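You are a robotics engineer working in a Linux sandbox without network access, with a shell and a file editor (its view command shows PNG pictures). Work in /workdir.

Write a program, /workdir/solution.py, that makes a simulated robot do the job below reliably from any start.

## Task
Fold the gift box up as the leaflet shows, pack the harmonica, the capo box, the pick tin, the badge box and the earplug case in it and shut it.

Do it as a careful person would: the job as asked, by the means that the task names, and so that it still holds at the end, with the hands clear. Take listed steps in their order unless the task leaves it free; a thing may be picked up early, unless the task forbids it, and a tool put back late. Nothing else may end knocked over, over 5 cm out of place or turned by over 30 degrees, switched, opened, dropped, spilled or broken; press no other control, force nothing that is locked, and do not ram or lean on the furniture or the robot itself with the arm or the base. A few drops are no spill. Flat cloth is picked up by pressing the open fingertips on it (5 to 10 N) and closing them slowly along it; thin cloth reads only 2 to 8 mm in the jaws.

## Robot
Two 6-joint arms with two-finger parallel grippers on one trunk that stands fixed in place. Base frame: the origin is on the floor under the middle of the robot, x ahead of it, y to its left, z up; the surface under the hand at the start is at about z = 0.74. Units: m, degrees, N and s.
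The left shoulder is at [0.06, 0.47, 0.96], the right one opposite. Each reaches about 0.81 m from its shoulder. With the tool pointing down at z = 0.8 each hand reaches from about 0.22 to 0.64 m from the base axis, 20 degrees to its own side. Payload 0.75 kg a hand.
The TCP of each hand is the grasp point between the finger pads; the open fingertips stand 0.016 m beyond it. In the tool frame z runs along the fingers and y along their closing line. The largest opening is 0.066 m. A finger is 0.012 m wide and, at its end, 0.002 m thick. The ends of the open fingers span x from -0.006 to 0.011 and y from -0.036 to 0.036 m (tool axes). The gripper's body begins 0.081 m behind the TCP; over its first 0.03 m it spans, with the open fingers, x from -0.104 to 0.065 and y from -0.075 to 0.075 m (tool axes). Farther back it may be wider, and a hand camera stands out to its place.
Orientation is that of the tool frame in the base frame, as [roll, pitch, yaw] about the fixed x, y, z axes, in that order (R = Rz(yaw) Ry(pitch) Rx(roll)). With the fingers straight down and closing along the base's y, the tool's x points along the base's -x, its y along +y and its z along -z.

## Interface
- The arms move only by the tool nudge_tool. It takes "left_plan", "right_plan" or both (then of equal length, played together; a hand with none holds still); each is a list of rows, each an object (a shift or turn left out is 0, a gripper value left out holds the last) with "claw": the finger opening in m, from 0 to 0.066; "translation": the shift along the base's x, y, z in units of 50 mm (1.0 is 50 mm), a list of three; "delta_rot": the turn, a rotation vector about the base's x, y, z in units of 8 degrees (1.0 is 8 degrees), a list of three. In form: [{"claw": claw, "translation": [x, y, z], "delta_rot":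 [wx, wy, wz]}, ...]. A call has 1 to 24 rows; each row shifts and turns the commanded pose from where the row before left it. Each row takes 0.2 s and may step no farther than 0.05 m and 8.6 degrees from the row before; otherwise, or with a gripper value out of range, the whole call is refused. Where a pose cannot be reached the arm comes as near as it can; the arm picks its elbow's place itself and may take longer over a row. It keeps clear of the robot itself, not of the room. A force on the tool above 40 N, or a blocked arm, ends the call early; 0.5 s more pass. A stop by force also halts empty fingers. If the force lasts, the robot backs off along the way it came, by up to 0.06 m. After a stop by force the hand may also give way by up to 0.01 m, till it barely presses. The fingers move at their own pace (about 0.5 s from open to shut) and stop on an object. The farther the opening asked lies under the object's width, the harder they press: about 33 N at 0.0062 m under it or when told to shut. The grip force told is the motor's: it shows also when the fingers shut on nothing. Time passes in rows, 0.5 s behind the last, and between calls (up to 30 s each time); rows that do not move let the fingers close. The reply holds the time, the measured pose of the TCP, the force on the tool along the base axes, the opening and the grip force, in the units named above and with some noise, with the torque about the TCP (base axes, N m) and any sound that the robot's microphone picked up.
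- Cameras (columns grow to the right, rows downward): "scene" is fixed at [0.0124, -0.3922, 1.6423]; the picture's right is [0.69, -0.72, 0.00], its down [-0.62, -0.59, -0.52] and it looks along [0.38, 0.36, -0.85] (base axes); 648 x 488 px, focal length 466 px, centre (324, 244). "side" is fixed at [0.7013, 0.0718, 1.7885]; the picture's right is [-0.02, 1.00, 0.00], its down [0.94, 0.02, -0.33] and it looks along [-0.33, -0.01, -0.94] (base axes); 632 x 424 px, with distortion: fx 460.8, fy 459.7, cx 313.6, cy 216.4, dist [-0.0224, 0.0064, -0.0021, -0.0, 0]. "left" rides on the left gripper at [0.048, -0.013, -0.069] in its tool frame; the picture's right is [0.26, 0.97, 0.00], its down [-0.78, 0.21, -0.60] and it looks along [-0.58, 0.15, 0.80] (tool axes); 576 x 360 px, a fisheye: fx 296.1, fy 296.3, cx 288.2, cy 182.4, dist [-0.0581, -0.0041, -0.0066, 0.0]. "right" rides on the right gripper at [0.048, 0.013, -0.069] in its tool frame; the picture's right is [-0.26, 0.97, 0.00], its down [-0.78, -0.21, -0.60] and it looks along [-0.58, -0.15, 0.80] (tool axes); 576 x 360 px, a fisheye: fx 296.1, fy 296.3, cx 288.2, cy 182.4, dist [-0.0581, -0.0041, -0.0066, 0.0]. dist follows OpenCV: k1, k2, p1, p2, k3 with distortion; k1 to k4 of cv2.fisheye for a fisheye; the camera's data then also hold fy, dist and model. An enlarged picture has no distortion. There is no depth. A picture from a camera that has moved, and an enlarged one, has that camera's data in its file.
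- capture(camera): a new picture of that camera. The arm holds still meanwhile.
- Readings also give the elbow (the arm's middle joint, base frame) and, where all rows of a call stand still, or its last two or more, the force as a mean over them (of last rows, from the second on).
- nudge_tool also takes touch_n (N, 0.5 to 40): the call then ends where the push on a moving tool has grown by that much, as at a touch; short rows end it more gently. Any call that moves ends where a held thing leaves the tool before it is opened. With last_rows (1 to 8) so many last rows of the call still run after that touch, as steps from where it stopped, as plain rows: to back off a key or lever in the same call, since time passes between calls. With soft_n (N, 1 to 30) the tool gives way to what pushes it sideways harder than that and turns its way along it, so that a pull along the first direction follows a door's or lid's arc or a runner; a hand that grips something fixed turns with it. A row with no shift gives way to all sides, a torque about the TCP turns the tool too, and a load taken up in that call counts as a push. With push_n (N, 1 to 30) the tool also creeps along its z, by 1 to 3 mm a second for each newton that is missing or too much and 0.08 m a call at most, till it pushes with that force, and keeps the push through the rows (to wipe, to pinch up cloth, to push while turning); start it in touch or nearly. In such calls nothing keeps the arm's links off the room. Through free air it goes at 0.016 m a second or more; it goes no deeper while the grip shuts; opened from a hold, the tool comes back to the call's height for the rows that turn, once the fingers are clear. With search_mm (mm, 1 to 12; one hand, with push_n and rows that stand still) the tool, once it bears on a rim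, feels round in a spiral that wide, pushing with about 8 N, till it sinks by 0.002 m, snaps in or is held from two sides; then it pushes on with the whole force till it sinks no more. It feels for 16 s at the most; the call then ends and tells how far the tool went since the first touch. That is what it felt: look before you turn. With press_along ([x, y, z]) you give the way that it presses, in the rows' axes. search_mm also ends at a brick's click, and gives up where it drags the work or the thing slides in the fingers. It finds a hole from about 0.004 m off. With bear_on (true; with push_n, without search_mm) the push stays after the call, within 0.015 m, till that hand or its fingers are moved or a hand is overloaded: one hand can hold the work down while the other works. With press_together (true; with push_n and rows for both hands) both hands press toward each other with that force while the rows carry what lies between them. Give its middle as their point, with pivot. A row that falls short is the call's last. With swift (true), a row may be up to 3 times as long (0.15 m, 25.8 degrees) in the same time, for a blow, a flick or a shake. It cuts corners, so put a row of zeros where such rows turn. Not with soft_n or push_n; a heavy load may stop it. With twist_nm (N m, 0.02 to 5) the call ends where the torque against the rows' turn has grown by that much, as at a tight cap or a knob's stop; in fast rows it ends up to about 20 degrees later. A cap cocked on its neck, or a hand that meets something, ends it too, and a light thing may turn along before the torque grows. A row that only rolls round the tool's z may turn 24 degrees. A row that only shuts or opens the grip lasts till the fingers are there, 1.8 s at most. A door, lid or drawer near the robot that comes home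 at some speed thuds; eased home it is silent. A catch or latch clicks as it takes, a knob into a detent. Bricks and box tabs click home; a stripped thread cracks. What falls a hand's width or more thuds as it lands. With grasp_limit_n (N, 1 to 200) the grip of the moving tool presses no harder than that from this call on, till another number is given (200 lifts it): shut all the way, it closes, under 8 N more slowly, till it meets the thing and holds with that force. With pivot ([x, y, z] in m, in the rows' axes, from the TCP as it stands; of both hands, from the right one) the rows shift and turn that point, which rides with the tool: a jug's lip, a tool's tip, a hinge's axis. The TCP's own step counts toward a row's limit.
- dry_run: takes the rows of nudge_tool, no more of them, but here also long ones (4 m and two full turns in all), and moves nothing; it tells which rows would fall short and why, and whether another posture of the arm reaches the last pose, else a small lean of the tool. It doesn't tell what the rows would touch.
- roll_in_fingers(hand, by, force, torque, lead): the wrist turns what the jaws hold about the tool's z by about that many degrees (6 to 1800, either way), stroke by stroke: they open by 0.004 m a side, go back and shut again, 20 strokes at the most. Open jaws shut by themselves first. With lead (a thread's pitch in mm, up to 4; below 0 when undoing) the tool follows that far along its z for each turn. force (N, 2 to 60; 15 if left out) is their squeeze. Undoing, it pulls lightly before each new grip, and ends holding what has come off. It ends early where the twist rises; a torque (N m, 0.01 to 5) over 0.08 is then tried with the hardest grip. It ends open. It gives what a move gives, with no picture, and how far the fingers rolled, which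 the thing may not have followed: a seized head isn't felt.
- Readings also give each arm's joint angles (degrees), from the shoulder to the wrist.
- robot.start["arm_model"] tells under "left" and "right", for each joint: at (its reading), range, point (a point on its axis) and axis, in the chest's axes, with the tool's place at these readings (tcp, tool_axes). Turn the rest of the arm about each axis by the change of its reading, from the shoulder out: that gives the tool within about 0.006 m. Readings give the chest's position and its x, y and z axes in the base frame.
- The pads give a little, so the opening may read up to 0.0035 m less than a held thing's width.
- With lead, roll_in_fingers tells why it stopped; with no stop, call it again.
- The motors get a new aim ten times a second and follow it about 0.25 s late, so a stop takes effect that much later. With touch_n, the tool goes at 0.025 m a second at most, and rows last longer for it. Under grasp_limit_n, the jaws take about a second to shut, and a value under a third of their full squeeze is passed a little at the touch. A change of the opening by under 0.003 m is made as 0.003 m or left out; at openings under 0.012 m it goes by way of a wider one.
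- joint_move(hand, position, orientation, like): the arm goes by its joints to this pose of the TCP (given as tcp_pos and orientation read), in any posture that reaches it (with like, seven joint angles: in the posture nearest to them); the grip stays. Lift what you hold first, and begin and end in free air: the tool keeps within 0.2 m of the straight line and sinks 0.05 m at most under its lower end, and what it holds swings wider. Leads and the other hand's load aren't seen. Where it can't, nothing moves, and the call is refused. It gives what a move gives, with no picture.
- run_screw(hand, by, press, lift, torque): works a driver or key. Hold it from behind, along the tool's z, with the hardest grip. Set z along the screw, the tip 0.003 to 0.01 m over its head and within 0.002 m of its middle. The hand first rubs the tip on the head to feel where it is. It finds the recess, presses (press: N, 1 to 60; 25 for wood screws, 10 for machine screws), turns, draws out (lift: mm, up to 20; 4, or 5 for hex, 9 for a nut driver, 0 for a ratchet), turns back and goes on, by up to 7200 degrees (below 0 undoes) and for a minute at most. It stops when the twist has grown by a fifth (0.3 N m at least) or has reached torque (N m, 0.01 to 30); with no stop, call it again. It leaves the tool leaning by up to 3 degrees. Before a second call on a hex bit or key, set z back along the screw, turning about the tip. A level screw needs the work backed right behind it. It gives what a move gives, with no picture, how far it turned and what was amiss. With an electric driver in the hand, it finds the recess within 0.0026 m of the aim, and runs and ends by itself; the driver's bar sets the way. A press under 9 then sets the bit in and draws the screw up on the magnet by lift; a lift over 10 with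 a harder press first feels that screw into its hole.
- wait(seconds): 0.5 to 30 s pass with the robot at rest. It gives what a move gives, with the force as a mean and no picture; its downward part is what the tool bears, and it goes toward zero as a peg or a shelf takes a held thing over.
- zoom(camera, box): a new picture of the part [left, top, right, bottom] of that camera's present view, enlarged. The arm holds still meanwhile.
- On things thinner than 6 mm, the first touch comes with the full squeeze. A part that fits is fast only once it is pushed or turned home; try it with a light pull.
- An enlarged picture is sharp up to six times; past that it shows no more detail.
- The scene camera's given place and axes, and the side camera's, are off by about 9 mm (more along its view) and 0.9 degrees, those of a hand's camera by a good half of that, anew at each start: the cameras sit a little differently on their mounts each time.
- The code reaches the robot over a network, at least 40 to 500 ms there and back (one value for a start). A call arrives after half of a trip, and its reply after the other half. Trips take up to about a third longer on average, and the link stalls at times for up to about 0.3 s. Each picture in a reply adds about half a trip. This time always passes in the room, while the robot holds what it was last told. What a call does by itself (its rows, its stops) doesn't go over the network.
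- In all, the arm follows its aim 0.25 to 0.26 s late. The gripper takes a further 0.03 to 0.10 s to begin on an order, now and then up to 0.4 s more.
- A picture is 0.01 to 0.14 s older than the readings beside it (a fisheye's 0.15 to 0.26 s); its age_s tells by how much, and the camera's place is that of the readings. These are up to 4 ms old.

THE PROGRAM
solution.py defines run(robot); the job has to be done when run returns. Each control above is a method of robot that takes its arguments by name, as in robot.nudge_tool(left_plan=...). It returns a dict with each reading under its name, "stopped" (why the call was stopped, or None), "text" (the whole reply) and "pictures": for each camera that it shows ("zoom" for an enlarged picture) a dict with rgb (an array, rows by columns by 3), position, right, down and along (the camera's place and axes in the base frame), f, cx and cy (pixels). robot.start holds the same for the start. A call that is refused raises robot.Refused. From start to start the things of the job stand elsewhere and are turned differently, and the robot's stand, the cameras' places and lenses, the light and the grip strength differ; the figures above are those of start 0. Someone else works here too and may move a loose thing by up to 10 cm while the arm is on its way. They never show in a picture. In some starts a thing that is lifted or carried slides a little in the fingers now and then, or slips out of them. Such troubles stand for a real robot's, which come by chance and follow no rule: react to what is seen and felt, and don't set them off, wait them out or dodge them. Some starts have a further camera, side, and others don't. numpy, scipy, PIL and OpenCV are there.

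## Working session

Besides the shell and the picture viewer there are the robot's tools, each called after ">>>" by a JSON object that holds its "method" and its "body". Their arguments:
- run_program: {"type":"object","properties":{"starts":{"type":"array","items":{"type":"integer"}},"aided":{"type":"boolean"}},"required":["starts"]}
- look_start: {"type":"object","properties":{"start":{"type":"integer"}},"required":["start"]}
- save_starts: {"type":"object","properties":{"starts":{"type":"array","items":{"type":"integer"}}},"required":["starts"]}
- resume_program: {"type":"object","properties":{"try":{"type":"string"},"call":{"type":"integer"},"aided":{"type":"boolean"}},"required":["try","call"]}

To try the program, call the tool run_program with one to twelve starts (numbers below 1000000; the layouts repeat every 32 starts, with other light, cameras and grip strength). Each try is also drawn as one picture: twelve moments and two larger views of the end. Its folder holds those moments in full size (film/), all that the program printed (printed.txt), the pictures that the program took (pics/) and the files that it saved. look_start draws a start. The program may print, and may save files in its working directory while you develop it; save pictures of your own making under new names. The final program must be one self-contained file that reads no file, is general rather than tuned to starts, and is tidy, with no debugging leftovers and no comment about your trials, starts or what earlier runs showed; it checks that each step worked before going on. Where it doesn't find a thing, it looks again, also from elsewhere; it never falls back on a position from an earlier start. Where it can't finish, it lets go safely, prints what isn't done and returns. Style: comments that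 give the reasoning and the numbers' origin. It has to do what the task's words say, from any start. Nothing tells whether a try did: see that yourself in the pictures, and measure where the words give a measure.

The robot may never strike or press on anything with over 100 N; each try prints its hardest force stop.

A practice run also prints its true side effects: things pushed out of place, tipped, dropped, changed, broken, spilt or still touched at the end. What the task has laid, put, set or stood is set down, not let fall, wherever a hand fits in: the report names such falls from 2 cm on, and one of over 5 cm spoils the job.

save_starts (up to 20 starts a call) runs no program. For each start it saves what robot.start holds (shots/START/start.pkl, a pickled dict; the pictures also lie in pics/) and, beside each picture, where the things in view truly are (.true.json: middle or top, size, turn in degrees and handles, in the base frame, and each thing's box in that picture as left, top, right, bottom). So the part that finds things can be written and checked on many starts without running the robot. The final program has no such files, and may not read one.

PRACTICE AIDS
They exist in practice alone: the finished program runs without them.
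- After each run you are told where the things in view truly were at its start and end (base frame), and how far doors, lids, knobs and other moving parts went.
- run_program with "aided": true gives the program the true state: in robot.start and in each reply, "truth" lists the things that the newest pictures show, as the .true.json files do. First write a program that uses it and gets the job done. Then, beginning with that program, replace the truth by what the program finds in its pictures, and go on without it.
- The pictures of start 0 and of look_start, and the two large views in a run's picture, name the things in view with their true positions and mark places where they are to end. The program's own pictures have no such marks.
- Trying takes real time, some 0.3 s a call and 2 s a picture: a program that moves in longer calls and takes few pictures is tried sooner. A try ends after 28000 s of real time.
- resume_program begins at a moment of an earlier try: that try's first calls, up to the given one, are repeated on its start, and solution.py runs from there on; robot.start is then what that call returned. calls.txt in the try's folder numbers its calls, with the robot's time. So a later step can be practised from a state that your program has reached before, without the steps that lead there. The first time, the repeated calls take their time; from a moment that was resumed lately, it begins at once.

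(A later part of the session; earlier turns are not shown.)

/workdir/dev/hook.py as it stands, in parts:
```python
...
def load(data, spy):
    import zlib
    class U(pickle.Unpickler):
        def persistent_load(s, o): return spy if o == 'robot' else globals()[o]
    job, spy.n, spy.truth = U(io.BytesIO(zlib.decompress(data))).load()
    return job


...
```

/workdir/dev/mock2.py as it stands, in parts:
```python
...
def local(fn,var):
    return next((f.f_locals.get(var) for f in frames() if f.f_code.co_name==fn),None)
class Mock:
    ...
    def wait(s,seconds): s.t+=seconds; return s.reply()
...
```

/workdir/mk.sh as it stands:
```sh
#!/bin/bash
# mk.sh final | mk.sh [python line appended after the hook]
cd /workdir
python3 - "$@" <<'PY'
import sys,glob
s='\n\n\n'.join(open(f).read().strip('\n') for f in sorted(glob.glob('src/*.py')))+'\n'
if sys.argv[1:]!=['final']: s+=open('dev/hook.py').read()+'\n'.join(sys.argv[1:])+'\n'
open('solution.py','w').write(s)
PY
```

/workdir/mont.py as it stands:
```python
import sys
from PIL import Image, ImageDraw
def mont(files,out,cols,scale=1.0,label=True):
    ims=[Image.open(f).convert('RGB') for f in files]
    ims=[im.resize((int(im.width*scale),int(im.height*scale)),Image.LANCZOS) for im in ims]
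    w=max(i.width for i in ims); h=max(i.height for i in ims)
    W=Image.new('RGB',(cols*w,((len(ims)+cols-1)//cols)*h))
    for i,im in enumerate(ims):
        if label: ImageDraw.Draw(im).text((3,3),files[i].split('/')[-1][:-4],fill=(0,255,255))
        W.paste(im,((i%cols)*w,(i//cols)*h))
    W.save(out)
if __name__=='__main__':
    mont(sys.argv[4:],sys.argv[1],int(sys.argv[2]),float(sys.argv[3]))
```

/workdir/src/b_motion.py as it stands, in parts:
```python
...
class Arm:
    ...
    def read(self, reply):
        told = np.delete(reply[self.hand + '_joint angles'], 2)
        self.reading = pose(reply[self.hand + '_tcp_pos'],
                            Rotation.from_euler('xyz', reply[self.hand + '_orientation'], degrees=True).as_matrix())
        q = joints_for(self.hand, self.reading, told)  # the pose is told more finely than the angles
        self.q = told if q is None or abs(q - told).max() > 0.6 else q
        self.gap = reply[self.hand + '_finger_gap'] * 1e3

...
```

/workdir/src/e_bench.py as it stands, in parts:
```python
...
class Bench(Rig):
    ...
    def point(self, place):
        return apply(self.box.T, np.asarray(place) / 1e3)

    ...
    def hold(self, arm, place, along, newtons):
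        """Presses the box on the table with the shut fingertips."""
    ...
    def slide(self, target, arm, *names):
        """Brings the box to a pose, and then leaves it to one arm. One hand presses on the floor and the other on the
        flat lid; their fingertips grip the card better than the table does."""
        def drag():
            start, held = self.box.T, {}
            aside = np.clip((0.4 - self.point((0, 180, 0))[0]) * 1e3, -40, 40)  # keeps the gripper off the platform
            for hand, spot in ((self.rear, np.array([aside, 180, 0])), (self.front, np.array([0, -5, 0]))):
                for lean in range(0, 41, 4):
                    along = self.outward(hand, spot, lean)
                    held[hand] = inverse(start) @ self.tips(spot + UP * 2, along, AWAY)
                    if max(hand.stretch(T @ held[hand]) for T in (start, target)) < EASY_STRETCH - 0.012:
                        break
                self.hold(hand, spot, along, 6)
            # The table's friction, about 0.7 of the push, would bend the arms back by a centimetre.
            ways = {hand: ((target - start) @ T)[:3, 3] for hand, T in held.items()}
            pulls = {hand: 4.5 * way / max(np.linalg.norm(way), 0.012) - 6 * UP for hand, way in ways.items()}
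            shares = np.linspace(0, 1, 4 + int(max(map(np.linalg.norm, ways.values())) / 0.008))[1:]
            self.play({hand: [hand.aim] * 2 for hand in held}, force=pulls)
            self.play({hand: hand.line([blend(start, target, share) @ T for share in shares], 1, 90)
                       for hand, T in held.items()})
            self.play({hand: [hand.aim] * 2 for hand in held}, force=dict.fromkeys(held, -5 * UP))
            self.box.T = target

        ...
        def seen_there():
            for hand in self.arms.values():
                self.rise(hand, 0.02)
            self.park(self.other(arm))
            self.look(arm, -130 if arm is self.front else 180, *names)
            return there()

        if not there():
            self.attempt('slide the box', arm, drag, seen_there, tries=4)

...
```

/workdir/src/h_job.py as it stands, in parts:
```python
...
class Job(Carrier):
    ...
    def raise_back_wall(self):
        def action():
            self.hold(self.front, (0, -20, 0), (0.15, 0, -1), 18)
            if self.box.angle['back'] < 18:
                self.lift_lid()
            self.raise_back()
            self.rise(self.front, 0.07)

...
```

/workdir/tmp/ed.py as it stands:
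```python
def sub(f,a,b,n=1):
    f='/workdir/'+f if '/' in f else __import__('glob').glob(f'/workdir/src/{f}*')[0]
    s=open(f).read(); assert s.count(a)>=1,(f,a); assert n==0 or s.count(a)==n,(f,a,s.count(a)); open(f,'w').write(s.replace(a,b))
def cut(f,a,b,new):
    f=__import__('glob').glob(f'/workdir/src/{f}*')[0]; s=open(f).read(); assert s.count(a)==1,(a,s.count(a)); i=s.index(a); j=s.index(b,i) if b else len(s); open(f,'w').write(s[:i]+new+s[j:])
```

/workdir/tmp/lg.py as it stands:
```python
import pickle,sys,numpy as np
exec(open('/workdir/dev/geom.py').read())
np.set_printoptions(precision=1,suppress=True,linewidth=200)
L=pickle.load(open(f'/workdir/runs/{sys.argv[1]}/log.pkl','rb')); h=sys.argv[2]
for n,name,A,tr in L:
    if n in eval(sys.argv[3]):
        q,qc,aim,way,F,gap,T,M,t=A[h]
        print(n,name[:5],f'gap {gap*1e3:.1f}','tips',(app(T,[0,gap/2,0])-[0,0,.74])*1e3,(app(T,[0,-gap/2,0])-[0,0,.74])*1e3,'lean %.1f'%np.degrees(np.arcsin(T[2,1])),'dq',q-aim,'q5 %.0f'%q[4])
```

```bash
cd /workdir && cat dev/mock2.py; cat mockall.sh; cat lg.py; ls runs | tail -20; ls runs/066_start1 runs/066_start1/film
```

```text
"""Kinematic stand-in: python3 dev/mock2.py START... (runs solution.py with vision patched out)"""
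import sys,pickle,json,glob,os,numpy as np
exec(open('/workdir/dev/geom.py').read()+open('/workdir/dev/kin.py').read()+open('/workdir/dev/shape.py').read())
SAG=np.array([0,0.17,0.08,0.9,0.5,0]); PLAY=np.array([0.21,1.1,0.54,0.12,0.37,0.26])
EDGE=[254,270,218,256,182,162,262,228,262,208,260,198,208,264,266,224,282,258,210,204,218,262,202,215,252,280,274,156,278,202,252,274]
FAST=os.environ.get('FAST')
def frames():
    f=sys._getframe(1)
    while f: yield f; f=f.f_back
def local(fn,var):
    return next((f.f_locals.get(var) for f in frames() if f.f_code.co_name==fn),None)
class Mock:
    class Refused(Exception): pass
    def __init__(s,n):
        s.start=pickle.load(open(f'/workdir/shots/{n}/start.pkl','rb')); s.T=T={}
        for f in glob.glob(f'/workdir/shots/{n}/pics/*.true.json'):
            for t in json.load(open(f))['things']: T[t['name']]=t
        s.q={};s.cmd={};s.s={};s.gap={};s.t=0;s.n=0;s.pics=0;s.low=[];s.worst={}
        for h in ('left','right'):
            q=np.delete(s.start[h+'_joint angles'],2); s.q[h]=q; s.s[h]=q-SAG*gravity(h,q); s.cmd[h]=fk(h,s.s[h]); s.gap[h]=0.066
    def adopt(s,job):
        for h,a in job.arms.items(): s.gap[h]=a.gap/1e3; s.cmd[h]=a.command; s.q[h]=a.q; s.s[h]=a.q-SAG*gravity(h,a.q)
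    def reply(s,text=''):
        s.n+=1; r={'stopped':None,'text':text,'pictures':{},'time':s.t}
        for h,q in s.q.items():
            T=fk(h,q); r.update({h+'_tcp_pos':T[:3,3].tolist(),h+'_orientation':Rot.from_matrix(T[:3,:3]).as_euler('xyz',degrees=True).tolist(),h+'_joint angles':np.insert(q,2,0).tolist(),h+'_finger_gap':s.gap[h],h+'_contact_force':[0,0,0]})
        return r
    def grip(s,w,names):
        if 'claw' in names and 'strokes' in names and w<0.045:
            return 0.003 if local('claw','limit')==16 else (58,50,45,3)[local('strokes','stroke')]/1e3
        if 'claw' in names and w==0:
            if 'carry' in names and 'go' not in names: return local('carry','width')/1e3-0.001
            if 'go' not in names: return 0.003
        if 'roll' in names and w==0.006: return 0.009
        return w
    def nudge_tool(s,left_plan=None,right_plan=None,**kw):
        names=[f.f_code.co_name for f in frames()]; job=s.job
        where='/'.join([n for n in names if n not in ('call','play','move','line','attempt','action','nudge_tool','<lambda>','frames','run','<module>','<listcomp>','main')][::-1][:3])
        for i in range(len(left_plan or right_plan)):
          for h,P in (('left',left_plan),('right',right_plan)):
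            for row in (P or [])[i:i+1]:
                t=np.array(row.get('translation',[0,0,0]))*0.05; w=np.array(row.get('delta_rot',[0,0,0]))*8
                assert np.linalg.norm(t)<=0.05 and np.linalg.norm(w)<=8.6 and len(P)<=24
                C=s.cmd[h]=pose(s.cmd[h][:3,3]+t,rv(w)@s.cmd[h][:3,:3]); qc=ik(h,C,s.q[h])
                assert qc is not None, 'mock: out of reach '+where
                s.s[h]=np.clip(s.s[h],qc-PLAY,qc+PLAY); s.q[h]=s.s[h]+SAG*gravity(h,s.q[h])
                if 'claw' in row: s.gap[h]=s.grip(row['claw'],names)
                P=np.concatenate([v[0] for k,v in arm_parts(h,s.q[h],s.gap[h]).items()]); P=P[P[:,2]<0.768]
                if len(P) and not {'bring','drag'}&set(names): s.low.append(job.local(P)[::3,:2])
          found={}
          if not FAST: found={k:v*1e3 for k,v in {**clearances(s.q,s.gap),**s.boxgaps()}.items() if v<0.008}
          for h,q in s.q.items():
              if abs(q[4])<12: found[h+' q5']=abs(q[4])
              r=np.linalg.norm(fk(h,q,True)[2][4]-SH[h])
              if r>0.565: found[h+' r']=-r*1e3
          for k,v in found.items(): d=s.worst.setdefault(where,{}); d[k]=min(d.get(k,99),round(v))
        s.t+=0.5+0.2*len(left_plan or right_plan); return s.reply('heard: click, click' if 'press_home' in names and 'claw' in names and not job.clicks else '')
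    def boxgaps(s):
        G=s.G; out={}
        if not s.job.box: return out
        parts={h:arm_parts(h,s.q[h],s.gap[h]) for h in s.q}
        for n,F in s.job.box.frames().items():
            P=G['PRISMS'][n][0]
            if abs(F[2,2])>0.999 and F[2,3]<0.745: continue
            for h in s.q:
                for a,(A,r) in parts[h].items():
                    if a not in ('finger','upper'): out[f'{h[0]}{a}-{n}']=(app(inv(F),A)@P[:,:3].T-P[:,3]).max(1).min()-r
        return out
    def wait(s,seconds): s.t+=seconds; return s.reply()
    def capture(s,camera): s.n+=1; s.pics+=1; return {'text':'','stopped':None,'pictures':{camera:s.start['pictures'][camera]}}
def main(n):
    m=Mock(n); G={}; exec(compile(open('/workdir/solution.py').read(),'solution.py','exec'),G); m.G=G; Job=G['Job']; t=m.T['gift box']
    def calib(self):
        self.box=G['Box'].lying(*t['centre'][:2],t['yaw']); self.park(*self.arms.values()); self.wood[:]=(G['CELLS'][...,0]>EDGE[n]/1e3)&(abs(G['CELLS'][...,1])<0.59)&(G['CELLS'][...,0]<0.72); self.wood[(G["CELLS"][...,0]>0.62)&(abs(G["CELLS"][...,1])<0.27)]=-1
    def spot(self,picture,name,xy,radius,**k):
        if name not in self.things:
            i=m.T.get(name,{'centre':[0.5,0.45],'yaw':0})
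            if np.linalg.norm(xy-i['centre'][:2])>radius: return False
            self.things[name]=G['Thing'](name,*i['centre'][:2],i['yaw'])
        return True
    def locate(self,arm,*names,**k): self.wait(0.5); m.pics+=1; return True
    def view(self,arm):
        self.wait(0.5); m.pics+=1; return PIC
    PIC=G['Picture'](m.start['pictures']['left']); PIC.colour['wood'][:]=False
    Job.note_table=lambda *a:0; Job.calibrate_arms=calib; Job.spot=spot; Job.locate=locate; Job.view=view; G['QUIET']=True
    plan0,pull0=Job.plan,Job.pull
    def plan(self,arm,thing,places):
        r=plan0(self,arm,thing,places)
        if places: print(f'{thing.name[:4]}{">box" if len(places)==3 else ""}:{r[0]:.0f}',end=' ')
        return r
    Job.plan=plan; Job.pull=lambda *a:(print('PULL',end=' '),pull0(*a))
    os.chdir('/workdir/tmp'); print(n,end=' '); G['run'](m); print('   calls',m.n,'pics',m.pics,'time',round(m.t))
    for k,v in m.worst.items():
        if not FAST or min(v.values())<-580: print('    ',k,v)
    if m.low: np.save('low.npy',np.concatenate(m.low))
if __name__=='__main__':
    for n in sys.argv[1:]: main(int(n))
#!/bin/bash
cd /workdir; (FAST=1 python3 dev/mock2.py $(seq 0 15) > tmp/m1.txt 2>&1 &  FAST=1 python3 dev/mock2.py $(seq 16 31) > tmp/m2.txt 2>&1; wait)
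python3 - <<'PY'
import re
s=open('/workdir/tmp/m1.txt').read()+open('/workdir/tmp/m2.txt').read()
s=re.sub(r"\d+ !! \['heard: click, click'\]\n","",s); s=re.sub(r"DONE \d+\n +calls (\d+).*",r"ok \1",s); s=re.sub(r"\w+>box:[12]?\d ","",s)
for l in s.split('\n'):
    if 'not done yet' not in l: print(l[:170])
PY
"""lg.py RUN [a b] : with no range, the fits and odd replies; with a range, every call"""
import sys,glob,pickle,numpy as np
np.set_printoptions(precision=0,suppress=True,linewidth=200)
d=glob.glob("/workdir/runs/%03d_start%s"%(int(sys.argv[1].split(":")[0]),(sys.argv[1].split(":")+["*"])[1]))[0]; L=pickle.load(open(d+'/log.pkl','rb')); print(d,L[0]['n'],L[-1]['n'])
args=[a for a in sys.argv[2:] if a.isdigit()]; fits='f' in sys.argv[2:] or not args
a,b=map(int,args) if args else (0,9999); said={}; hands=[]; last=None; pos={}
I=lambda v:' '.join(f'{x:.0f}' for x in v)
for r in L:
    hands=r.get('hands') or hands; T={t['name']:t for t in r['truth'] or []}; st=[s.split(':')[0] for s in r['stack']]
    if not a<=r['n']<=b: continue
    st=[s for s in st if s not in('line','action','view','capture','look','bent','locate','<genexpr>','<setcomp>')]
    if fits:
        if 'fit' in r or r['text']: print(r['n'],'/'.join(st[:2][::-1]),r.get('fit','').replace('. ',' ').replace('  ',' '),*r['text'])
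        continue
    ch={k:v for k,v in r.get('angles',{}).items() if abs(v-said.get(k,0))>1.9}; said.update(ch); mv=''
    for k,t in T.items():
        if 'centre' in t and 'now' not in t and 'yaw' in t:
            p=np.r_[np.array(t['centre'])*1e3,t['yaw'],t.get('tilt',0)]
            if k not in pos or abs(p-pos[k]).max()>2.5:
                if k in pos or k=='gift box': mv+=f' <{k[:4]} {I(p)}>'
                pos[k]=p
    print(r['n'],'/'.join(st[:2][::-1]),*[f"{h[0]}[{I(r['arms'][h]['at'])}] e[{I(r['arms'][h]['err'])}] g{r['arms'][h]['gap']:.0f}" for h in hands if 'arms' in r and r['name']=='nudge_tool'],' '.join(f'{k}:{v:.0f}' for k,v in ch.items())+mv,r.get('fit',''),*r['text'])
048_start23
049_start23
050_start23
051_start23
052_start23
053_start23
054_start23
055_start23
056_start23
057_start23
058_start23
059_start23
060_start23
061_start23
062_start23
063_start23
064_start23
065_start23
066_start0
066_start1
runs/066_start1:
calls.txt
film
film.png
log.pkl
pics
printed.txt
solution.py
states.pkl

runs/066_start1/film:
00_0s.png
01_18s.png
02_43s.png
03_63s.png
04_85s.png
05_110s.png
06_134s.png
07_170s.png
08_199s.png
09_240s.png
10_298s.png
11_332s.png
```

```bash
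cd /workdir && python3 lg.py 066:1 100 200 | cut -c1-260 | head -90
```

```text
/workdir/runs/066_start1 1 187
100 carry/go l[175 334 34] e[0 -1 2] g56  <gift 450 -63 741 24 0> 
101 carry/settle l[174 336 31] e[-1 0 -1] g56  
102 carry/settle l[174 336 31] e[-1 1 -2] g56  
103 bring/carry l[177 336 9] e[1 2 1] g56  
104 carry/settle l[175 336 7] e[-0 1 -1] g56  
105 carry/claw l[174 337 5] e[-1 1 -3] g33  
106 carry/go l[177 387 46] e[1 -1 0] g33  <badg 457 361 790 -180 0> 
107 bring/carry l[176 389 20] e[-0 1 -1] g33  <badg 456 362 764 -179 1> 
108 bring/carry l[175 388 8] e[-1 -1 -1] g33  <badg 455 361 752 -180 1> 
109 carry/claw l[176 389 7] e[-1 1 -2] g42  <badg 455 362 749 -179 0> 
110 bring/carry l[176 388 49] e[0 -0 -2] g42  
111 go/claw l[177 388 50] e[0 -0 -1] g66  
112 view_of/go l[147 411 89] e[-1 0 -2] g66  
113 view_of/wait  
114 seek/view_of   | badge box 0.90 [460.5 360.3] off [ 5.5 -1.7] -1
115 make_room/park l[15 501 239] e[-3 -1 -2] g66  
116 make_room/go r[1 -130 132] e[1 0 2] g66  
117 make_room/wait  
118 make_room  fit 1.00 moved [ 0.1 -1. ] off [ 3.3 -4.1] -0.5 
119 go/claw l[14 503 239] e[-4 -1 -1] g0  
120 hold/go l[17 181 12] e[-2 0 0] g0  
121 drag/hold l[19 179 4] e[1 -1 2] g0  
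122 hold/push l[19 179 4] e[1 -1 2] g0  
123 go/claw r[2 -129 132] e[2 1 2] g0  
124 hold/go r[1 -3 16] e[0 2 4] g0  
125 drag/hold r[1 -4 5] e[0 1 3] g0  
126 hold/push r[1 -4 5] e[0 1 3] g0  
127 slide/drag l[19 179 4] e[1 -1 2] g0 r[1 -4 5] e[0 1 3] g0  
128 slide/drag l[81 173 4] e[4 4 2] g0 r[-13 4 5] e[4 -3 3] g0  <gift 439 -60 741 19 0> 
129 slide/drag l[82 173 4] e[5 4 2] g0 r[-14 5 5] e[2 -3 3] g0  
130 seen_there/rise l[24 181 26] e[5 1 4] g0  
131 seen_there/rise r[-2 -9 15] e[-2 -4 -7] g0  
132 seen_there/park l[-169 462 239] e[-3 2 -1] g0  
133 go/claw r[-2 -7 19] e[-2 -2 -3] g66  
134 seen_there/go r[-1 -131 127] e[-1 -1 -3] g66  
135 seen_there/wait  
136 slide/seen_there  fit 0.99 moved [ 4.4 -3.9] off [ 3.4 -2.9] -0.3 
137 hold/go l[15 183 10] e[-3 2 -2] g0  
138 drag/hold l[17 180 4] e[-1 0 2] g0  
139 hold/push l[18 179 4] e[1 -1 2] g0  
140 go/claw r[-47 -119 129] e[-2 -2 -1] g0  
141 hold/go r[2 -4 15] e[1 1 3] g0  
142 drag/hold r[1 -5 4] e[1 1 2] g0  
143 hold/push r[1 -5 4] e[1 1 2] g0  
144 slide/drag l[18 178 4] e[1 -1 2] g0 r[1 -5 4] e[1 1 2] g0  
145 slide/drag l[74 170 4] e[3 1 2] g0 r[0 -4 4] e[6 -3 2] g0  <gift 439 -61 741 16 0> 
146 slide/drag l[75 170 4] e[3 1 2] g0 r[-0 -4 4] e[6 -3 2] g0  
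147 seen_there/rise l[19 182 21] e[2 2 -1] g0  
148 seen_there/rise r[0 -7 19] e[0 -2 -3] g0  
149 seen_there/park l[-168 460 239] e[-2 -0 -2] g0  
150 go/claw r[-1 -7 21] e[-1 -2 -1] g66  
151 seen_there/go r[-1 -130 128] e[-1 0 -2] g66  
152 seen_there/wait  
153 slide/seen_there  fit 1.00 moved [ 4.  -5.2] off [ 3.  -3.2] -0.5 
154 hold/go l[7 182 13] e[-2 1 1] g0  
155 drag/hold l[8 180 4] e[-0 0 2] g0  
156 hold/push l[8 180 4] e[0 -0 2] g0  
157 go/claw r[-40 -121 130] e[-2 -2 -0] g0  
158 hold/go r[2 -4 18] e[1 2 6] g0  
159 drag/hold r[-0 -5 4] e[-0 0 2] g0  
160 hold/push r[0 -5 4] e[-0 0 2] g0  
161 slide/drag l[9 179 3] e[1 -1 1] g0 r[0 -5 4] e[-0 0 2] g0  
162 slide/drag l[56 177 4] e[3 1 2] g0 r[-1 -3 5] e[4 -4 3] g0  <gift 438 -62 741 13 0> 
163 slide/drag l[57 177 4] e[4 1 2] g0 r[-1 -3 5] e[3 -4 3] g0  
164 seen_there/rise l[11 181 22] e[3 1 -0] g0  
165 seen_there/rise r[-2 -9 17] e[-2 -4 -5] g0  
166 seen_there/park l[-168 460 237] e[-2 0 -4] g0  
167 go/claw r[-1 -8 20] e[-1 -3 -2] g66  
168 seen_there/go r[-0 -129 129] e[-0 1 -1] g66  
169 seen_there/wait  
170 slide/seen_there  fit 1.00 moved [ 3.9 -5.9] off [ 3.9 -3.9] -0.2 
171 hold/go l[-2 180 14] e[-2 -1 2] g0  
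172 drag/hold l[-3 181 4] e[-3 0 2] g0  
173 hold/push l[-1 179 4] e[-1 -1 2] g0  
174 go/claw r[-32 -120 130] e[-1 -0 0] g0  
175 hold/go r[2 -5 16] e[2 1 4] g0  <gift 439 -65 742 13 0> 
176 drag/hold r[0 -4 4] e[0 1 2] g0  
177 hold/push r[0 -4 4] e[0 1 2] g0  
178 slide/drag l[-0 179 3] e[-0 -1 1] g0 r[1 -4 4] e[0 1 2] g0  
179 slide/drag l[40 181 4] e[3 -0 2] g0 r[-2 1 4] e[2 -1 2] g0  <gift 438 -61 741 10 0> 
180 slide/drag l[40 182 4] e[3 0 2] g0 r[-2 1 4] e[2 -0 2] g0  
181 seen_there/rise l[5 178 24] e[5 -2 2] g0  
182 seen_there/rise r[1 -5 20] e[1 0 -2] g0  
183 seen_there/park l[-167 461 238] e[-1 1 -2] g0  
184 go/claw r[2 -3 24] e[2 2 2] g66  
185 seen_there/go r[0 -129 130] e[0 1 -0] g66  
186 seen_there/wait  
187 slide/seen_there  fit 1.00 moved [ 6.1 -4.5] off [ 4.1 -3.5] -0.3 
```

```bash
cd /workdir && cat dev/shape.py | head -70; python3 - <<'PY'
import json,glob
for n in range(32):
    T={}
    for f in glob.glob(f'/workdir/shots/{n}/pics/*.true.json'):
        for t in json.load(open(f))['things']: T[t['name']]=t
    t=T['gift box']; print(n,[round(v*1e3) for v in t['centre'][:2]],round(t['yaw']),end='; ')
PY
python3 lg.py 066:0 f | grep -v "seek\|survey" | cut -c1-200 | tail -50
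```

```text
from scipy.spatial import cKDTree
def _box(x0,x1,y0,y1,z0,z1,d=8):
    G=np.stack(np.meshgrid(*[np.linspace(a,b,int((b-a)/d)+2) for a,b in ((x0,x1),(y0,y1),(z0,z1))]),-1).reshape(-1,3)
    return G[(G==[x0,y0,z0]).any(1)|(G==[x1,y1,z1]).any(1)]/1e3
BODY={'bar':_box(-22,22,-75,75,-111,-81),'d405':_box(-104,-20,-22,22,-135,-88),'fish':_box(20,65,-30,30,-100,-62),'motor':_box(-35,35,-35,35,-170,-111)}
def finger_pts(gap):
    P=[]
    for s in (1,-1):
        for d in np.arange(0,97,4.):
            e=min(d,55)
            for x in np.linspace(-5-0.376*e,5+0.18*min(d,70),5):
                for y in (0.106*e,1.9+0.47*e): P.append([x+3.4,s*(gap*500+y),16-d])
    return np.array(P)/1e3
def arm_parts(h,q,gap):
    T,ax,pt=fk(h,q,True); parts={k:(app(T,v),0) for k,v in BODY.items()}; parts['finger']=(app(T,finger_pts(gap)),0)
    parts['wrist']=(np.linspace(pt[4],app(T,[0,0,-0.17]),4),0.035); parts['forearm']=(np.linspace(pt[2],pt[4],30),0.03); parts['upper']=(np.linspace(pt[1],pt[2],30),0.04)
    return parts
def clearances(q,gap):
    P={h:arm_parts(h,q[h],gap[h]) for h in q}; out={}
    for a,(A,ra) in P['left'].items():
        t=cKDTree(A)
        for b,(B,rb) in P['right'].items():
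            if np.linalg.norm(A.mean(0)-B.mean(0))<0.33: out[f'L{a}-R{b}']=t.query(B,distance_upper_bound=0.12)[0].min()-ra-rb
    for h in P:
        for a,(A,r) in P[h].items():
            if a!='upper': out[f'{h[0]}{a}-platform']=np.hypot(np.maximum(A[:,0]-0.17,0),np.maximum(A[:,2]-0.835,0)).min()-r-0.02
            if a!='finger': out[f'{h[0]}{a}-table']=A[:,2].min()-r-0.743
            out[f'{h[0]}{a}-leaflet']=(0.60-A[:,0]+np.maximum(A[:,2]-0.74,0)*0.2+10*(abs(A[:,1])>0.3)+10*(A[:,2]>0.98)).min()-r
    return out
0 [485, -11] -7; 1 [450, -63] 24; 2 [372, -30] 25; 3 [484, -29] 18; 4 [378, -128] -26; 5 [384, -14] -16; 6 [451, -48] 21; 7 [367, -89] -17; 8 [459, -139] 30; 9 [411, -111] -8; 10 [472, -40] 1; 11 [341, -51] 25; 12 [396, -99] 11; 13 [434, -78] -12; 14 [450, -46] 0; 15 [375, -82] -28; 16 [462, -79] 25; 17 [504, -24] 10; 18 [376, -88] 19; 19 [413, -71] 22; 20 [398, -81] 169; 21 [465, -58] 7; 22 [416, -112] 22; 23 [388, -60] -4; 24 [458, -68] -13; 25 [455, -82] 16; 26 [417, -44] 19; 27 [411, -66] 33; 28 [415, -124] -17; 29 [400, 4] -8; 30 [458, 116] 177; 31 [467, -41] 10; /workdir/runs/066_start0 1 701
106 make_room fit 1.00 moved [-0.3 0.3] off [6.8 2 ] 0.4 
124 slide/seen_there fit 1.00 moved [5.4 5.3] off [5.4 2.3] 0.6 
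127 crease/land fit 1.00 moved [ 1.7 -1.9] off [7 0.5] 0.3 
158 raise_sides/crease fit 1.00 moved [ 1.4 -2.5] off [6.4 2 ] 0.6 near side:68(67)
175 slide/seen_there fit 0.99 moved [ 6.7 -2.9] off [5.7 1.1] 0.0 near side:70(67)
178 crease/land fit 1.00 moved [2.7 1.9] off [8.4 3 ] 0.2 near side:70(67)
204 raise_sides/crease fit 1.00 moved [-2.5 2 ] off [5.9 1 ] 0.3 far side:57(57) near side:70(66)
207 crease/land fit 1.00 moved [ 1.3 -0.1] off [7.2 0.9] 0.1 near side:70(66) far side:61(57)
226 raise_sides/crease fit 0.96 moved [-0.7 4.8] off [ 5.5 -0.3] 0.1 inner:15(16) near side:70(66) far side:58(57)
229 crease/land fit 0.99 moved [2.9 0.9] off [8.4 0.6] -0.2 near side:70(66) far side:61(57)
243 raise_sides/crease fit 0.98 moved [-1.5 4.3] off [5.9 0.9] 0.7 inner:24(24) near side:70(66) far side:57(57)
246 crease/land fit 1.00 moved [1.7 0.1] off [7.6 1 ] 0.7 near side:70(66) far side:64(57)
260 raise_sides/crease fit 0.99 moved [-1.8 5.6] off [5.8 1.6] 0.2 inner:34(33) near side:69(66) far side:56(57)
277 slide/seen_there fit 1.00 moved [-1.9 6.4] off [6.1 0.4] 0.5 near side:70(66) far side:57(57)
302 overbend/stands fit 0.98 moved [ 1.8 -0.6] off [5.9 0.8] 0.6 near side:94(95) near front ear:-35(-38) near back ear:-40(-38)
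332 overbend/stands fit 0.95 moved [-0 -0.1] off [5.9 0.7] 0.6 far side:95(96) far front ear:-42(-40) far back ear:-39(-40)
345 fold_front_ears/front_ear fit 0.95 moved [-0.6 -1.2] off [6.3 1.4] 0.0 near front ear:76(82) inner:34(33)
357 fold_front_ears/front_ear fit 0.89 moved [ 0.3 -1 ] off [6.5 0.4] -0.2 far front ear:83(82) inner:34(33)
364 roll_front_wall fit 0.86 moved [-1.9 2.4] off [7.7 0.9] -0.1 inner:34(33)
391 press_home/claw  heard: click, click
404 fold_back_ears fit 0.89 moved [-1.1 0.9] off [7.6 0.7] 0.2 near back ear:-33(-36) far back ear:-40(-40)
414 fold_back_ears/back_ear fit 0.92 moved [-0.4 -0.2] off [7.2 0.6] 0.2 near back ear:87(85)
426 fold_back_ears/back_ear fit 0.92 moved [0.8 0.3] off [8 0.8] 0.1 far back ear:90(90)
448 slide/seen_there fit 0.96 moved [-2.7 0.5] off [7.3 1.5] 0.6 
452 crease/land fit 0.99 moved [0.6 0.4] off [7.9 1.9] 0.7 
484 fold_wings_and_flap/crease fit 0.96 moved [ 4 -2.7] off [7.8 0.2] -0.1 near wing:63(62)
501 slide/seen_there fit 0.90 moved [ 8.1 -0.9] off [8.1 1.1] -0.0 near wing:67(62)
505 crease/land fit 1.00 moved [0 0.5] off [8.2 1.7] -0.2 near wing:67(62)
517 fold_wings_and_flap/crease fit 0.94 moved [ 4.4 -2.3] off [7.6 0.4] 0.7 far wing:-0(0) near wing:67(62)
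521 crease/land fit 0.98 moved [0.4 0.9] off [8 1.3] 0.4 near wing:67(62)
533 fold_wings_and_flap/crease fit 0.93 moved [ 4.9 -2.2] off [7.9 0.1] 0.2 far wing:-0(0) near wing:63(62)
537 crease/land fit 0.98 moved [0.2 1.5] off [8.1 1.5] -0.1 near wing:63(62)
570 fold_wings_and_flap/crease fit 0.96 moved [-4.3 -0.1] off [6.9 1.5] -0.1 far wing:58(58) near wing:68(62)
574 crease/land fit 1.00 moved [0.2 0 ] off [7.1 1.5] -0.1 near wing:68(62) far wing:58(58)
587 fold_wings_and_flap/crease fit 0.95 moved [-1.2 5.9] off [6.9 1.4] 0.2 flap:5(4) near wing:67(62) far wing:58(58)
591 crease/land fit 1.00 moved [0.4 0.3] off [7.4 1.6] 0.2 near wing:67(62) far wing:58(58)
617 fold_wings_and_flap/crease fit 0.95 moved [-1 -3.3] off [7.3 0.4] 0.7 flap:67(65) near wing:67(62) far wing:57(58)
634 slide/seen_there fit 0.91 moved [7.2 0.5] off [7.2 0.5] 0.1 near wing:67(62) far wing:57(58) flap:67(65)
649 overbend/stands fit 0.88 moved [2.5 3.9] off [7.7 0.4] 1.1 near wing:98(94)
661 overbend/stands fit 0.88 moved [-0.1 0.4] off [7.6 0.8] 0.1 far wing:98(99)
671 overbend/stands fit 0.88 moved [ 0.1 -0.1] off [7.7 0.7] 0.1 flap:79(77)
689 slide/seen_there fit 0.88 moved [ 3.4 -6.4] off [7.4 0.6] 0.4 
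696 raise_back_wall/lift_lid  left hand out of reach, approached as far as the arm can: row 11 (row 11: the arm would meet the other arm; short by 0.004 m and 2.0 degrees)
699 raise_back_wall/back_off  left hand out of reach, approached as far as the arm can: row 1 (row 1: the arm would meet the other arm; short by 0.025 m and 2.0 degrees)
700 back_off/rise  left hand out of reach, approached as far as the arm can: row 1 (row 1: the arm would meet the other arm; short by 0.01 m and 0.0 degrees)
701 raised/park  left hand out of reach, approached as far as the arm can: row 1 (row 1: the arm would meet the other arm; short by 0.016 m and 0.0 degrees)
```

```bash
cd /workdir && ls pics tmp | head -120; ls runs | head -50; cat runs/065_start23/printed.txt | tail -5
```

```text
pics:

tmp:
a.png
b.png
c.pkl
cal23.pkl
calfit.py
col.py
col2.py
d.pkl
ed.py
edge.py
f00.png
f01.png
f02.png
f03.png
f04.png
f05.png
f06.png
f07.png
f08.png
f09.png
f10.png
f11.png
f12.png
f13.png
f14.png
f15.png
f16.png
f17.png
f18.png
f19.png
f20.png
f21.png
fing.py
fit.py
fitk.py
flatfit.py
la.py
lag.py
lag2.py
lay.py
lb.py
lf.py
lg.py
log.pkl
low.npy
m.png
m1.txt
m2.txt
m_scene.png
m_side.png
overbend.py
rect.png
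rect.py
s1.py
slots.py
states.pkl
tb.py
ti.py
top.py
003_start9
004_start14
005_start23
006_start14
007_start14
008_start23
009_start23
010_start23
011_start23
012_start23
013_start23
014_start23
015_start23
016_start23
017_start23
018_start23
019_start23
020_start23
021_start23
022_start23
023_start23
024_start23
025_start23
026_start23
027_start23
028_start23
029_start23
030_start23
031_start23
032_start23
033_start23
034_start23
035_start23
036_start23
037_start23
038_start23
039_start23
040_start23
041_start23
042_start23
043_start23
044_start23
045_start23
046_start23
047_start23
048_start23
049_start23
050_start23
051_start23
052_start23
[12@868] [13@888] shut the lid: the lid does not go down
shut the lid: not done yet
shut the lid: the lid does not go down
shut the lid: not done yet
DONE 1006
```

```bash
cd /workdir && ls runs/003_start9 runs/003_start9/pics runs/004_start14/pics runs/005_start23/pics | head -80; cat tmp/lf.py | head -30; ls runs | head -3
```

```text
runs/003_start9:
calls.txt
film
film.png
pics
printed.txt
solution.py

runs/003_start9/pics:
000_left.json
000_left.png
000_right.json
000_right.png
000_scene.json
000_scene.png
000_side.json
000_side.png
001_zoom.json
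001_zoom.png
002_zoom.json
002_zoom.png
003_zoom.json
003_zoom.png
004_zoom.json
004_zoom.png
005_zoom.json
005_zoom.png
007_zoom.json
007_zoom.png
008_zoom.json
008_zoom.png
009_zoom.json
009_zoom.png
010_zoom.json
010_zoom.png
011_zoom.json
011_zoom.png
012_left.json
012_left.png

runs/004_start14/pics:
000_left.json
000_left.png
000_right.json
000_right.png
000_scene.json
000_scene.png
000_side.json
000_side.png
036_side.json
036_side.png
037_zoom.json
037_zoom.png
038_zoom.json
038_zoom.png
039_zoom.json
039_zoom.png
040_zoom.json
040_zoom.png
041_zoom.json
041_zoom.png
042_zoom.json
042_zoom.png
043_zoom.json
043_zoom.png
044_zoom.json
044_zoom.png
045_zoom.json
045_zoom.png

runs/005_start23/pics:
000_left.json
000_left.png
000_right.json
000_right.png
000_scene.json
000_scene.png
000_side.json
000_side.png
005_left.json
import pickle,sys,numpy as np
np.set_printoptions(precision=1,suppress=True,linewidth=200)
L=pickle.load(open(f'/workdir/runs/{sys.argv[1]}/log.pkl','rb'))
for n,name,A,tr in L:
    if n in eval(sys.argv[3]):
        q,qc,aim,way,F,gap,T,M,t=A[sys.argv[2]]; print(n,round(t or 0,1),'way',way,'q-qc',(q-qc),F,M)
003_start9
004_start14
005_start23
```

View /workdir/start0/pics/000_scene.png

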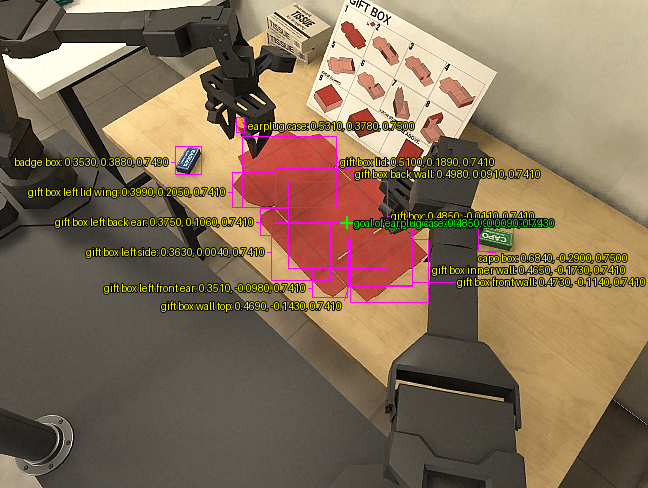

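```bash
cd /workdir && python3 mont.py tmp/m.png 4 0.5 runs/003_start9/pics/00[1-9]_zoom.png runs/003_start9/pics/01[01]_zoom.png
```

```text
(no output)
```

View /workdir/tmp/m.png

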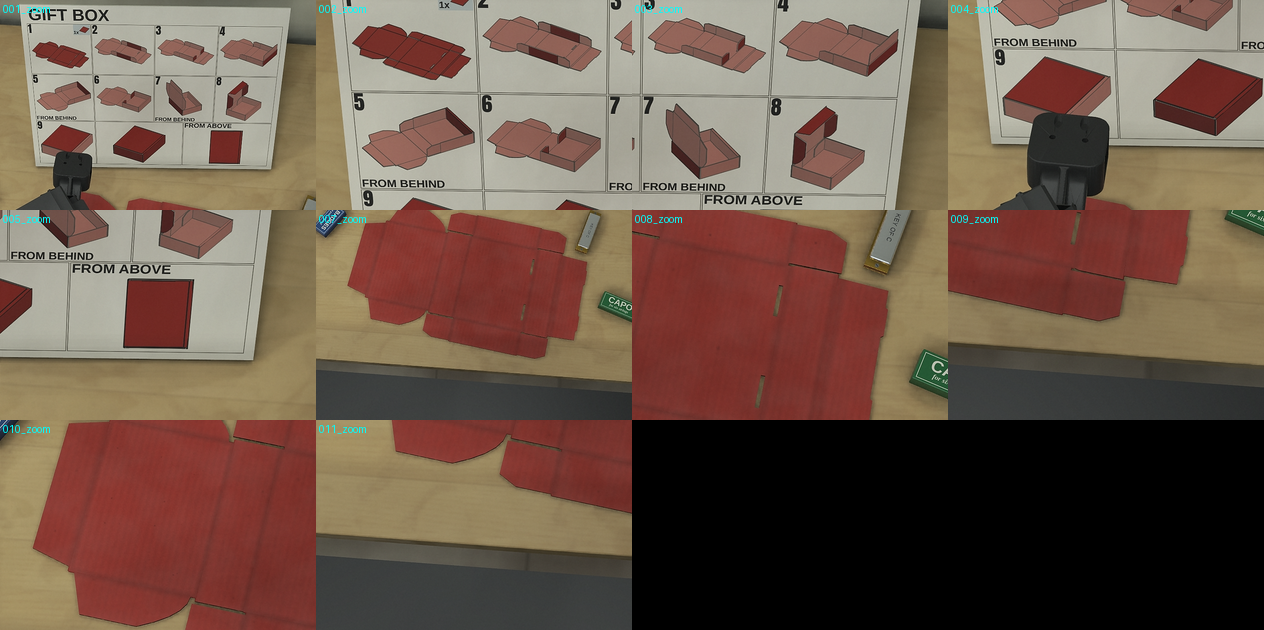

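```bash
cd /workdir && python3 - <<'PY'
exec(open('/workdir/tmp/ed.py').read())
sub('dev/mock2.py',"return 0.003 if local('claw','limit')==16 else (58,50,45,3)[local('strokes','stroke')]/1e3","a=s.job.box.angle[local('strokes','name')]; return (local('strokes','width')+5 if a<8 else 45 if a<20 else 20)/1e3")
sub('dev/mock2.py',"self.wait(0.5); m.pics+=1; return True","self.wait(0.5); m.pics+=1; self.box.angle['inner']+=6*(self.box.angle['inner']==28); return True")
sub('dev/mock2.py',"if v<0.008}","if v<(0.03 if k[0]=='L' else 0.008)}")
sub('e','''        """Brings the box to a pose, and then leaves it to one arm. One hand presses on the floor and the other on the
        flat lid; their fingertips grip the card better than the table does."""
''','''        """Brings the box to a pose, and then leaves it to one arm. Both hands press on it, since their fingertips grip
        the card better than the table does. The farther apart they stand, the better they turn it, so each takes the
        outermost panel that still lies flat."""
''')
sub('e','''            start, held = self.box.T, {}
            aside = np.clip((0.4 - self.point((0, 180, 0))[0]) * 1e3, -40, 40)  # keeps the gripper off the platform
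            for hand, spot in ((self.rear, np.array([aside, 180, 0])), (self.front, np.array([0, -5, 0]))):
''','''            start, held, angle = self.box.T, {}, self.box.angle
            for hand, y in ((self.rear, 295 if angle['flap'] < 8 else 225),
                            (self.front, -165 if angle['inner'] < 8 else -100 if angle['front'] < 8 else -5)):
                aside = np.clip((0.4 - self.point((0, y, 0))[0]) * 1e3, -40, 40)  # keeps the gripper off the platform
                spot = np.array([aside * (abs(y) > 150), y, 0])
''')
sub('e',"drag, seen_there, tries=4)","drag, seen_there, tries=6)")
sub('h',"self.hold(self.front, (0, -20, 0), (0.15, 0, -1), 18)","self.hold(self.front, (25, -15, 0), (0, 0.25, -1), 20)")
PY
./mk.sh; (python3 dev/mock2.py 1 > tmp/m1.txt & python3 dev/mock2.py 20 > tmp/m2.txt; wait); cat tmp/m1.txt tmp/m2.txt | cut -c1-330
```

```text
1 capo:10 pick:15 badg:6 260 !! ['heard: click, click']
harm>box:18 capo>box:9 pick>box:16 badg>box:11 earp>box:3 shut the lid: not done yet
shut the lid: not done yet
shut the lid: not done yet
shut the lid: not done yet
TROUBLE shut the box 647 could not shut the lid
   calls 647 pics 65 time 1285
     find_all/calib/park {'left r': -565}
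     make_room/bring/carry {'rd405-leaflet': -42}
     make_room/bring/seek {'rd405-leaflet': -33}
     raise_sides/crease/strokes {'rbar-table': -2}
     raise_sides/crease/land {'right r': -567}
     raise_sides/crease/rise {'right r': -569}
     raise_sides/crease/bent {'right r': -569}
     raise_sides/overbend/go {'right r': -580}
     raise_sides/overbend {'right r': -570}
     roll_front_wall/press_home {'Lfinger-Rbar': 28, 'Ld405-Rwrist': 20, 'Ld405-Rmotor': 19, 'Ld405-Rforearm': 26, 'Lfinger-Rfish': 21}
     roll_front_wall/press_home/push {'Lfinger-Rfish': 24, 'Lbar-Rfish': 18, 'lbar-platform': 4, 'lfish-near side': 4}
     roll_front_wall/press_home/claw {'Lbar-Rfish': 19, 'lbar-platform': 6}
     roll_front_wall/press_home/rise {'Lbar-Rfish': 19, 'lbar-platform': 5, 'lfish-near side': 7, 'Lfinger-Rfish': 23}
     fold_back_ears/back_ear {'Ld405-Rbar': 22, 'Ld405-Rmotor': 8, 'Ld405-Rwrist': 25, 'Ld405-Rfish': 30, 'Lfish-Rbar': 10}
     fold_back_ears/park {'Ld405-Rbar': 22}
     fold_wings_and_flap/crease/strokes {'lbar-table': 0}
     fold_wings_and_flap/slide/drag {'rfish-near side': -1}
     raise_back_wall/hold/push {'rfish-top': 1, 'rfish-front': 3, 'rfish-inner': 0, 'rfish-near front ear': 3}
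     raise_back_wall/lift_lid/go {'rfish-near front ear': 3, 'rfish-front': 3, 'rfish-top': 1, 'rfish-inner': 0, 'lfish-flap': 3}
     raise_back_wall/lift_lid/claw {'rfish-near front ear': 3, 'rfish-front': 3, 'rfish-top': 1, 'rfish-inner': 0, 'lfish-flap': 3}
     raise_back_wall/lift_lid {'rfish-near front ear': 3, 'rfish-front': 3, 'rfish-top': 1, 'rfish-inner': 0}
     raise_back_wall/raise_back/get_behind_lid {'rfish-near front ear': 3, 'rfish-front': 3, 'rfish-top': 1, 'rfish-inner': 0}
     raise_back_wall/raise_back {'rfish-near front ear': 3, 'rfish-front': 3, 'rfish-top': 1, 'rfish-inner': 0, 'lfish-flap': -1, 'lmotor-flap': 0, 'lfish-lid': -1, 'lwrist-flap': -2, 'lbar-flap': 2}
     raise_back_wall/rise {'rfish-near front ear': 3, 'rfish-front': 0, 'rfish-top': -1, 'rfish-inner': 1}
     pack/bring/carry {'rd405-leaflet': 6, 'rfish-near side': 5}
     pack/bring/seek {'right r': -565}
     shut/close_lid {'Lfinger-Rfinger': 27}
     shut/close_lid/lower {'Lfinger-Rfinger': 27, 'lfish-lid': 2}
20 badg:14 earp:5 242 !! ['heard: click, click']
harm>box:3 capo>box:10 pick>box:21 badg>box:4 earp>box:2 shut the lid: not done yet
shut the lid: not done yet
shut the lid: not done yet
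shut the lid: not done yet
TROUBLE shut the box 632 could not shut the lid
   calls 632 pics 63 time 1268
     find_all/calib/park {'left r': -594}
     make_room/bring/carry {'ld405-leaflet': -2}
     make_room/bring/seek {'ld405-leaflet': 7}
     raise_sides/crease/strokes {'lbar-table': -2}
     raise_sides/crease/land {'left r': -567}
     raise_sides/crease/rise {'left r': -569}
     raise_sides/crease/bent {'left r': -569}
     raise_sides/overbend/go {'left r': -580}
     raise_sides/overbend {'left r': -570}
     roll_front_wall/press_home {'Lbar-Rfinger': 28, 'Lwrist-Rd405': 20, 'Lmotor-Rd405': 19, 'Lforearm-Rd405': 26, 'Lfish-Rfinger': 20}
     roll_front_wall/press_home/push {'Lfish-Rfinger': 24, 'Lfish-Rbar': 18, 'rbar-platform': 5, 'rfish-near side': 4}
     roll_front_wall/press_home/claw {'Lfish-Rbar': 19, 'rbar-platform': 6}
     roll_front_wall/press_home/rise {'Lfish-Rbar': 19, 'rbar-platform': 5, 'Lfish-Rfinger': 23}
     fold_back_ears/back_ear {'Lbar-Rd405': 23, 'Lmotor-Rd405': 8, 'Lwrist-Rd405': 24, 'Lfish-Rd405': 30, 'Lbar-Rfish': 9}
     fold_back_ears/park {'Lbar-Rd405': 22}
     fold_wings_and_flap/crease/strokes {'rbar-table': 1}
     fold_wings_and_flap/slide/drag {'lfish-near side': -1}
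     raise_back_wall/hold/push {'lfish-top': 1, 'lfish-front': 3, 'lfish-inner': 0, 'lfish-near front ear': 3}
     raise_back_wall/lift_lid/go {'lfish-near front ear': 3, 'lfish-front': 3, 'lfish-top': 1, 'lfish-inner': 0, 'rfish-flap': 3}
     raise_back_wall/lift_lid/claw {'lfish-near front ear': 3, 'lfish-front': 3, 'lfish-top': 1, 'lfish-inner': 0, 'rfish-flap': 4}
     raise_back_wall/lift_lid {'lfish-near front ear': 3, 'lfish-front': 3, 'lfish-top': 1, 'lfish-inner': 0}
     raise_back_wall/raise_back/get_behind_lid {'lfish-near front ear': 3, 'lfish-front': 3, 'lfish-top': 1, 'lfish-inner': 0}
     raise_back_wall/raise_back {'lfish-near front ear': 3, 'lfish-front': 3, 'lfish-top': 1, 'lfish-inner': 0, 'rfish-flap': -1, 'rmotor-flap': 0, 'rfish-lid': 0, 'rwrist-flap': -2, 'rbar-flap': 2}
     raise_back_wall/rise {'lfish-near front ear': 3, 'lfish-front': 0, 'lfish-top': -1, 'lfish-inner': 1}
     pack/bring/carry {'rd405-near side': -1, 'ld405-leaflet': -2}
     shut/close_lid {'Lfinger-Rfinger': 27}
     shut/close_lid/lower {'Lfinger-Rfinger': 27, 'rfish-lid': 2}
```

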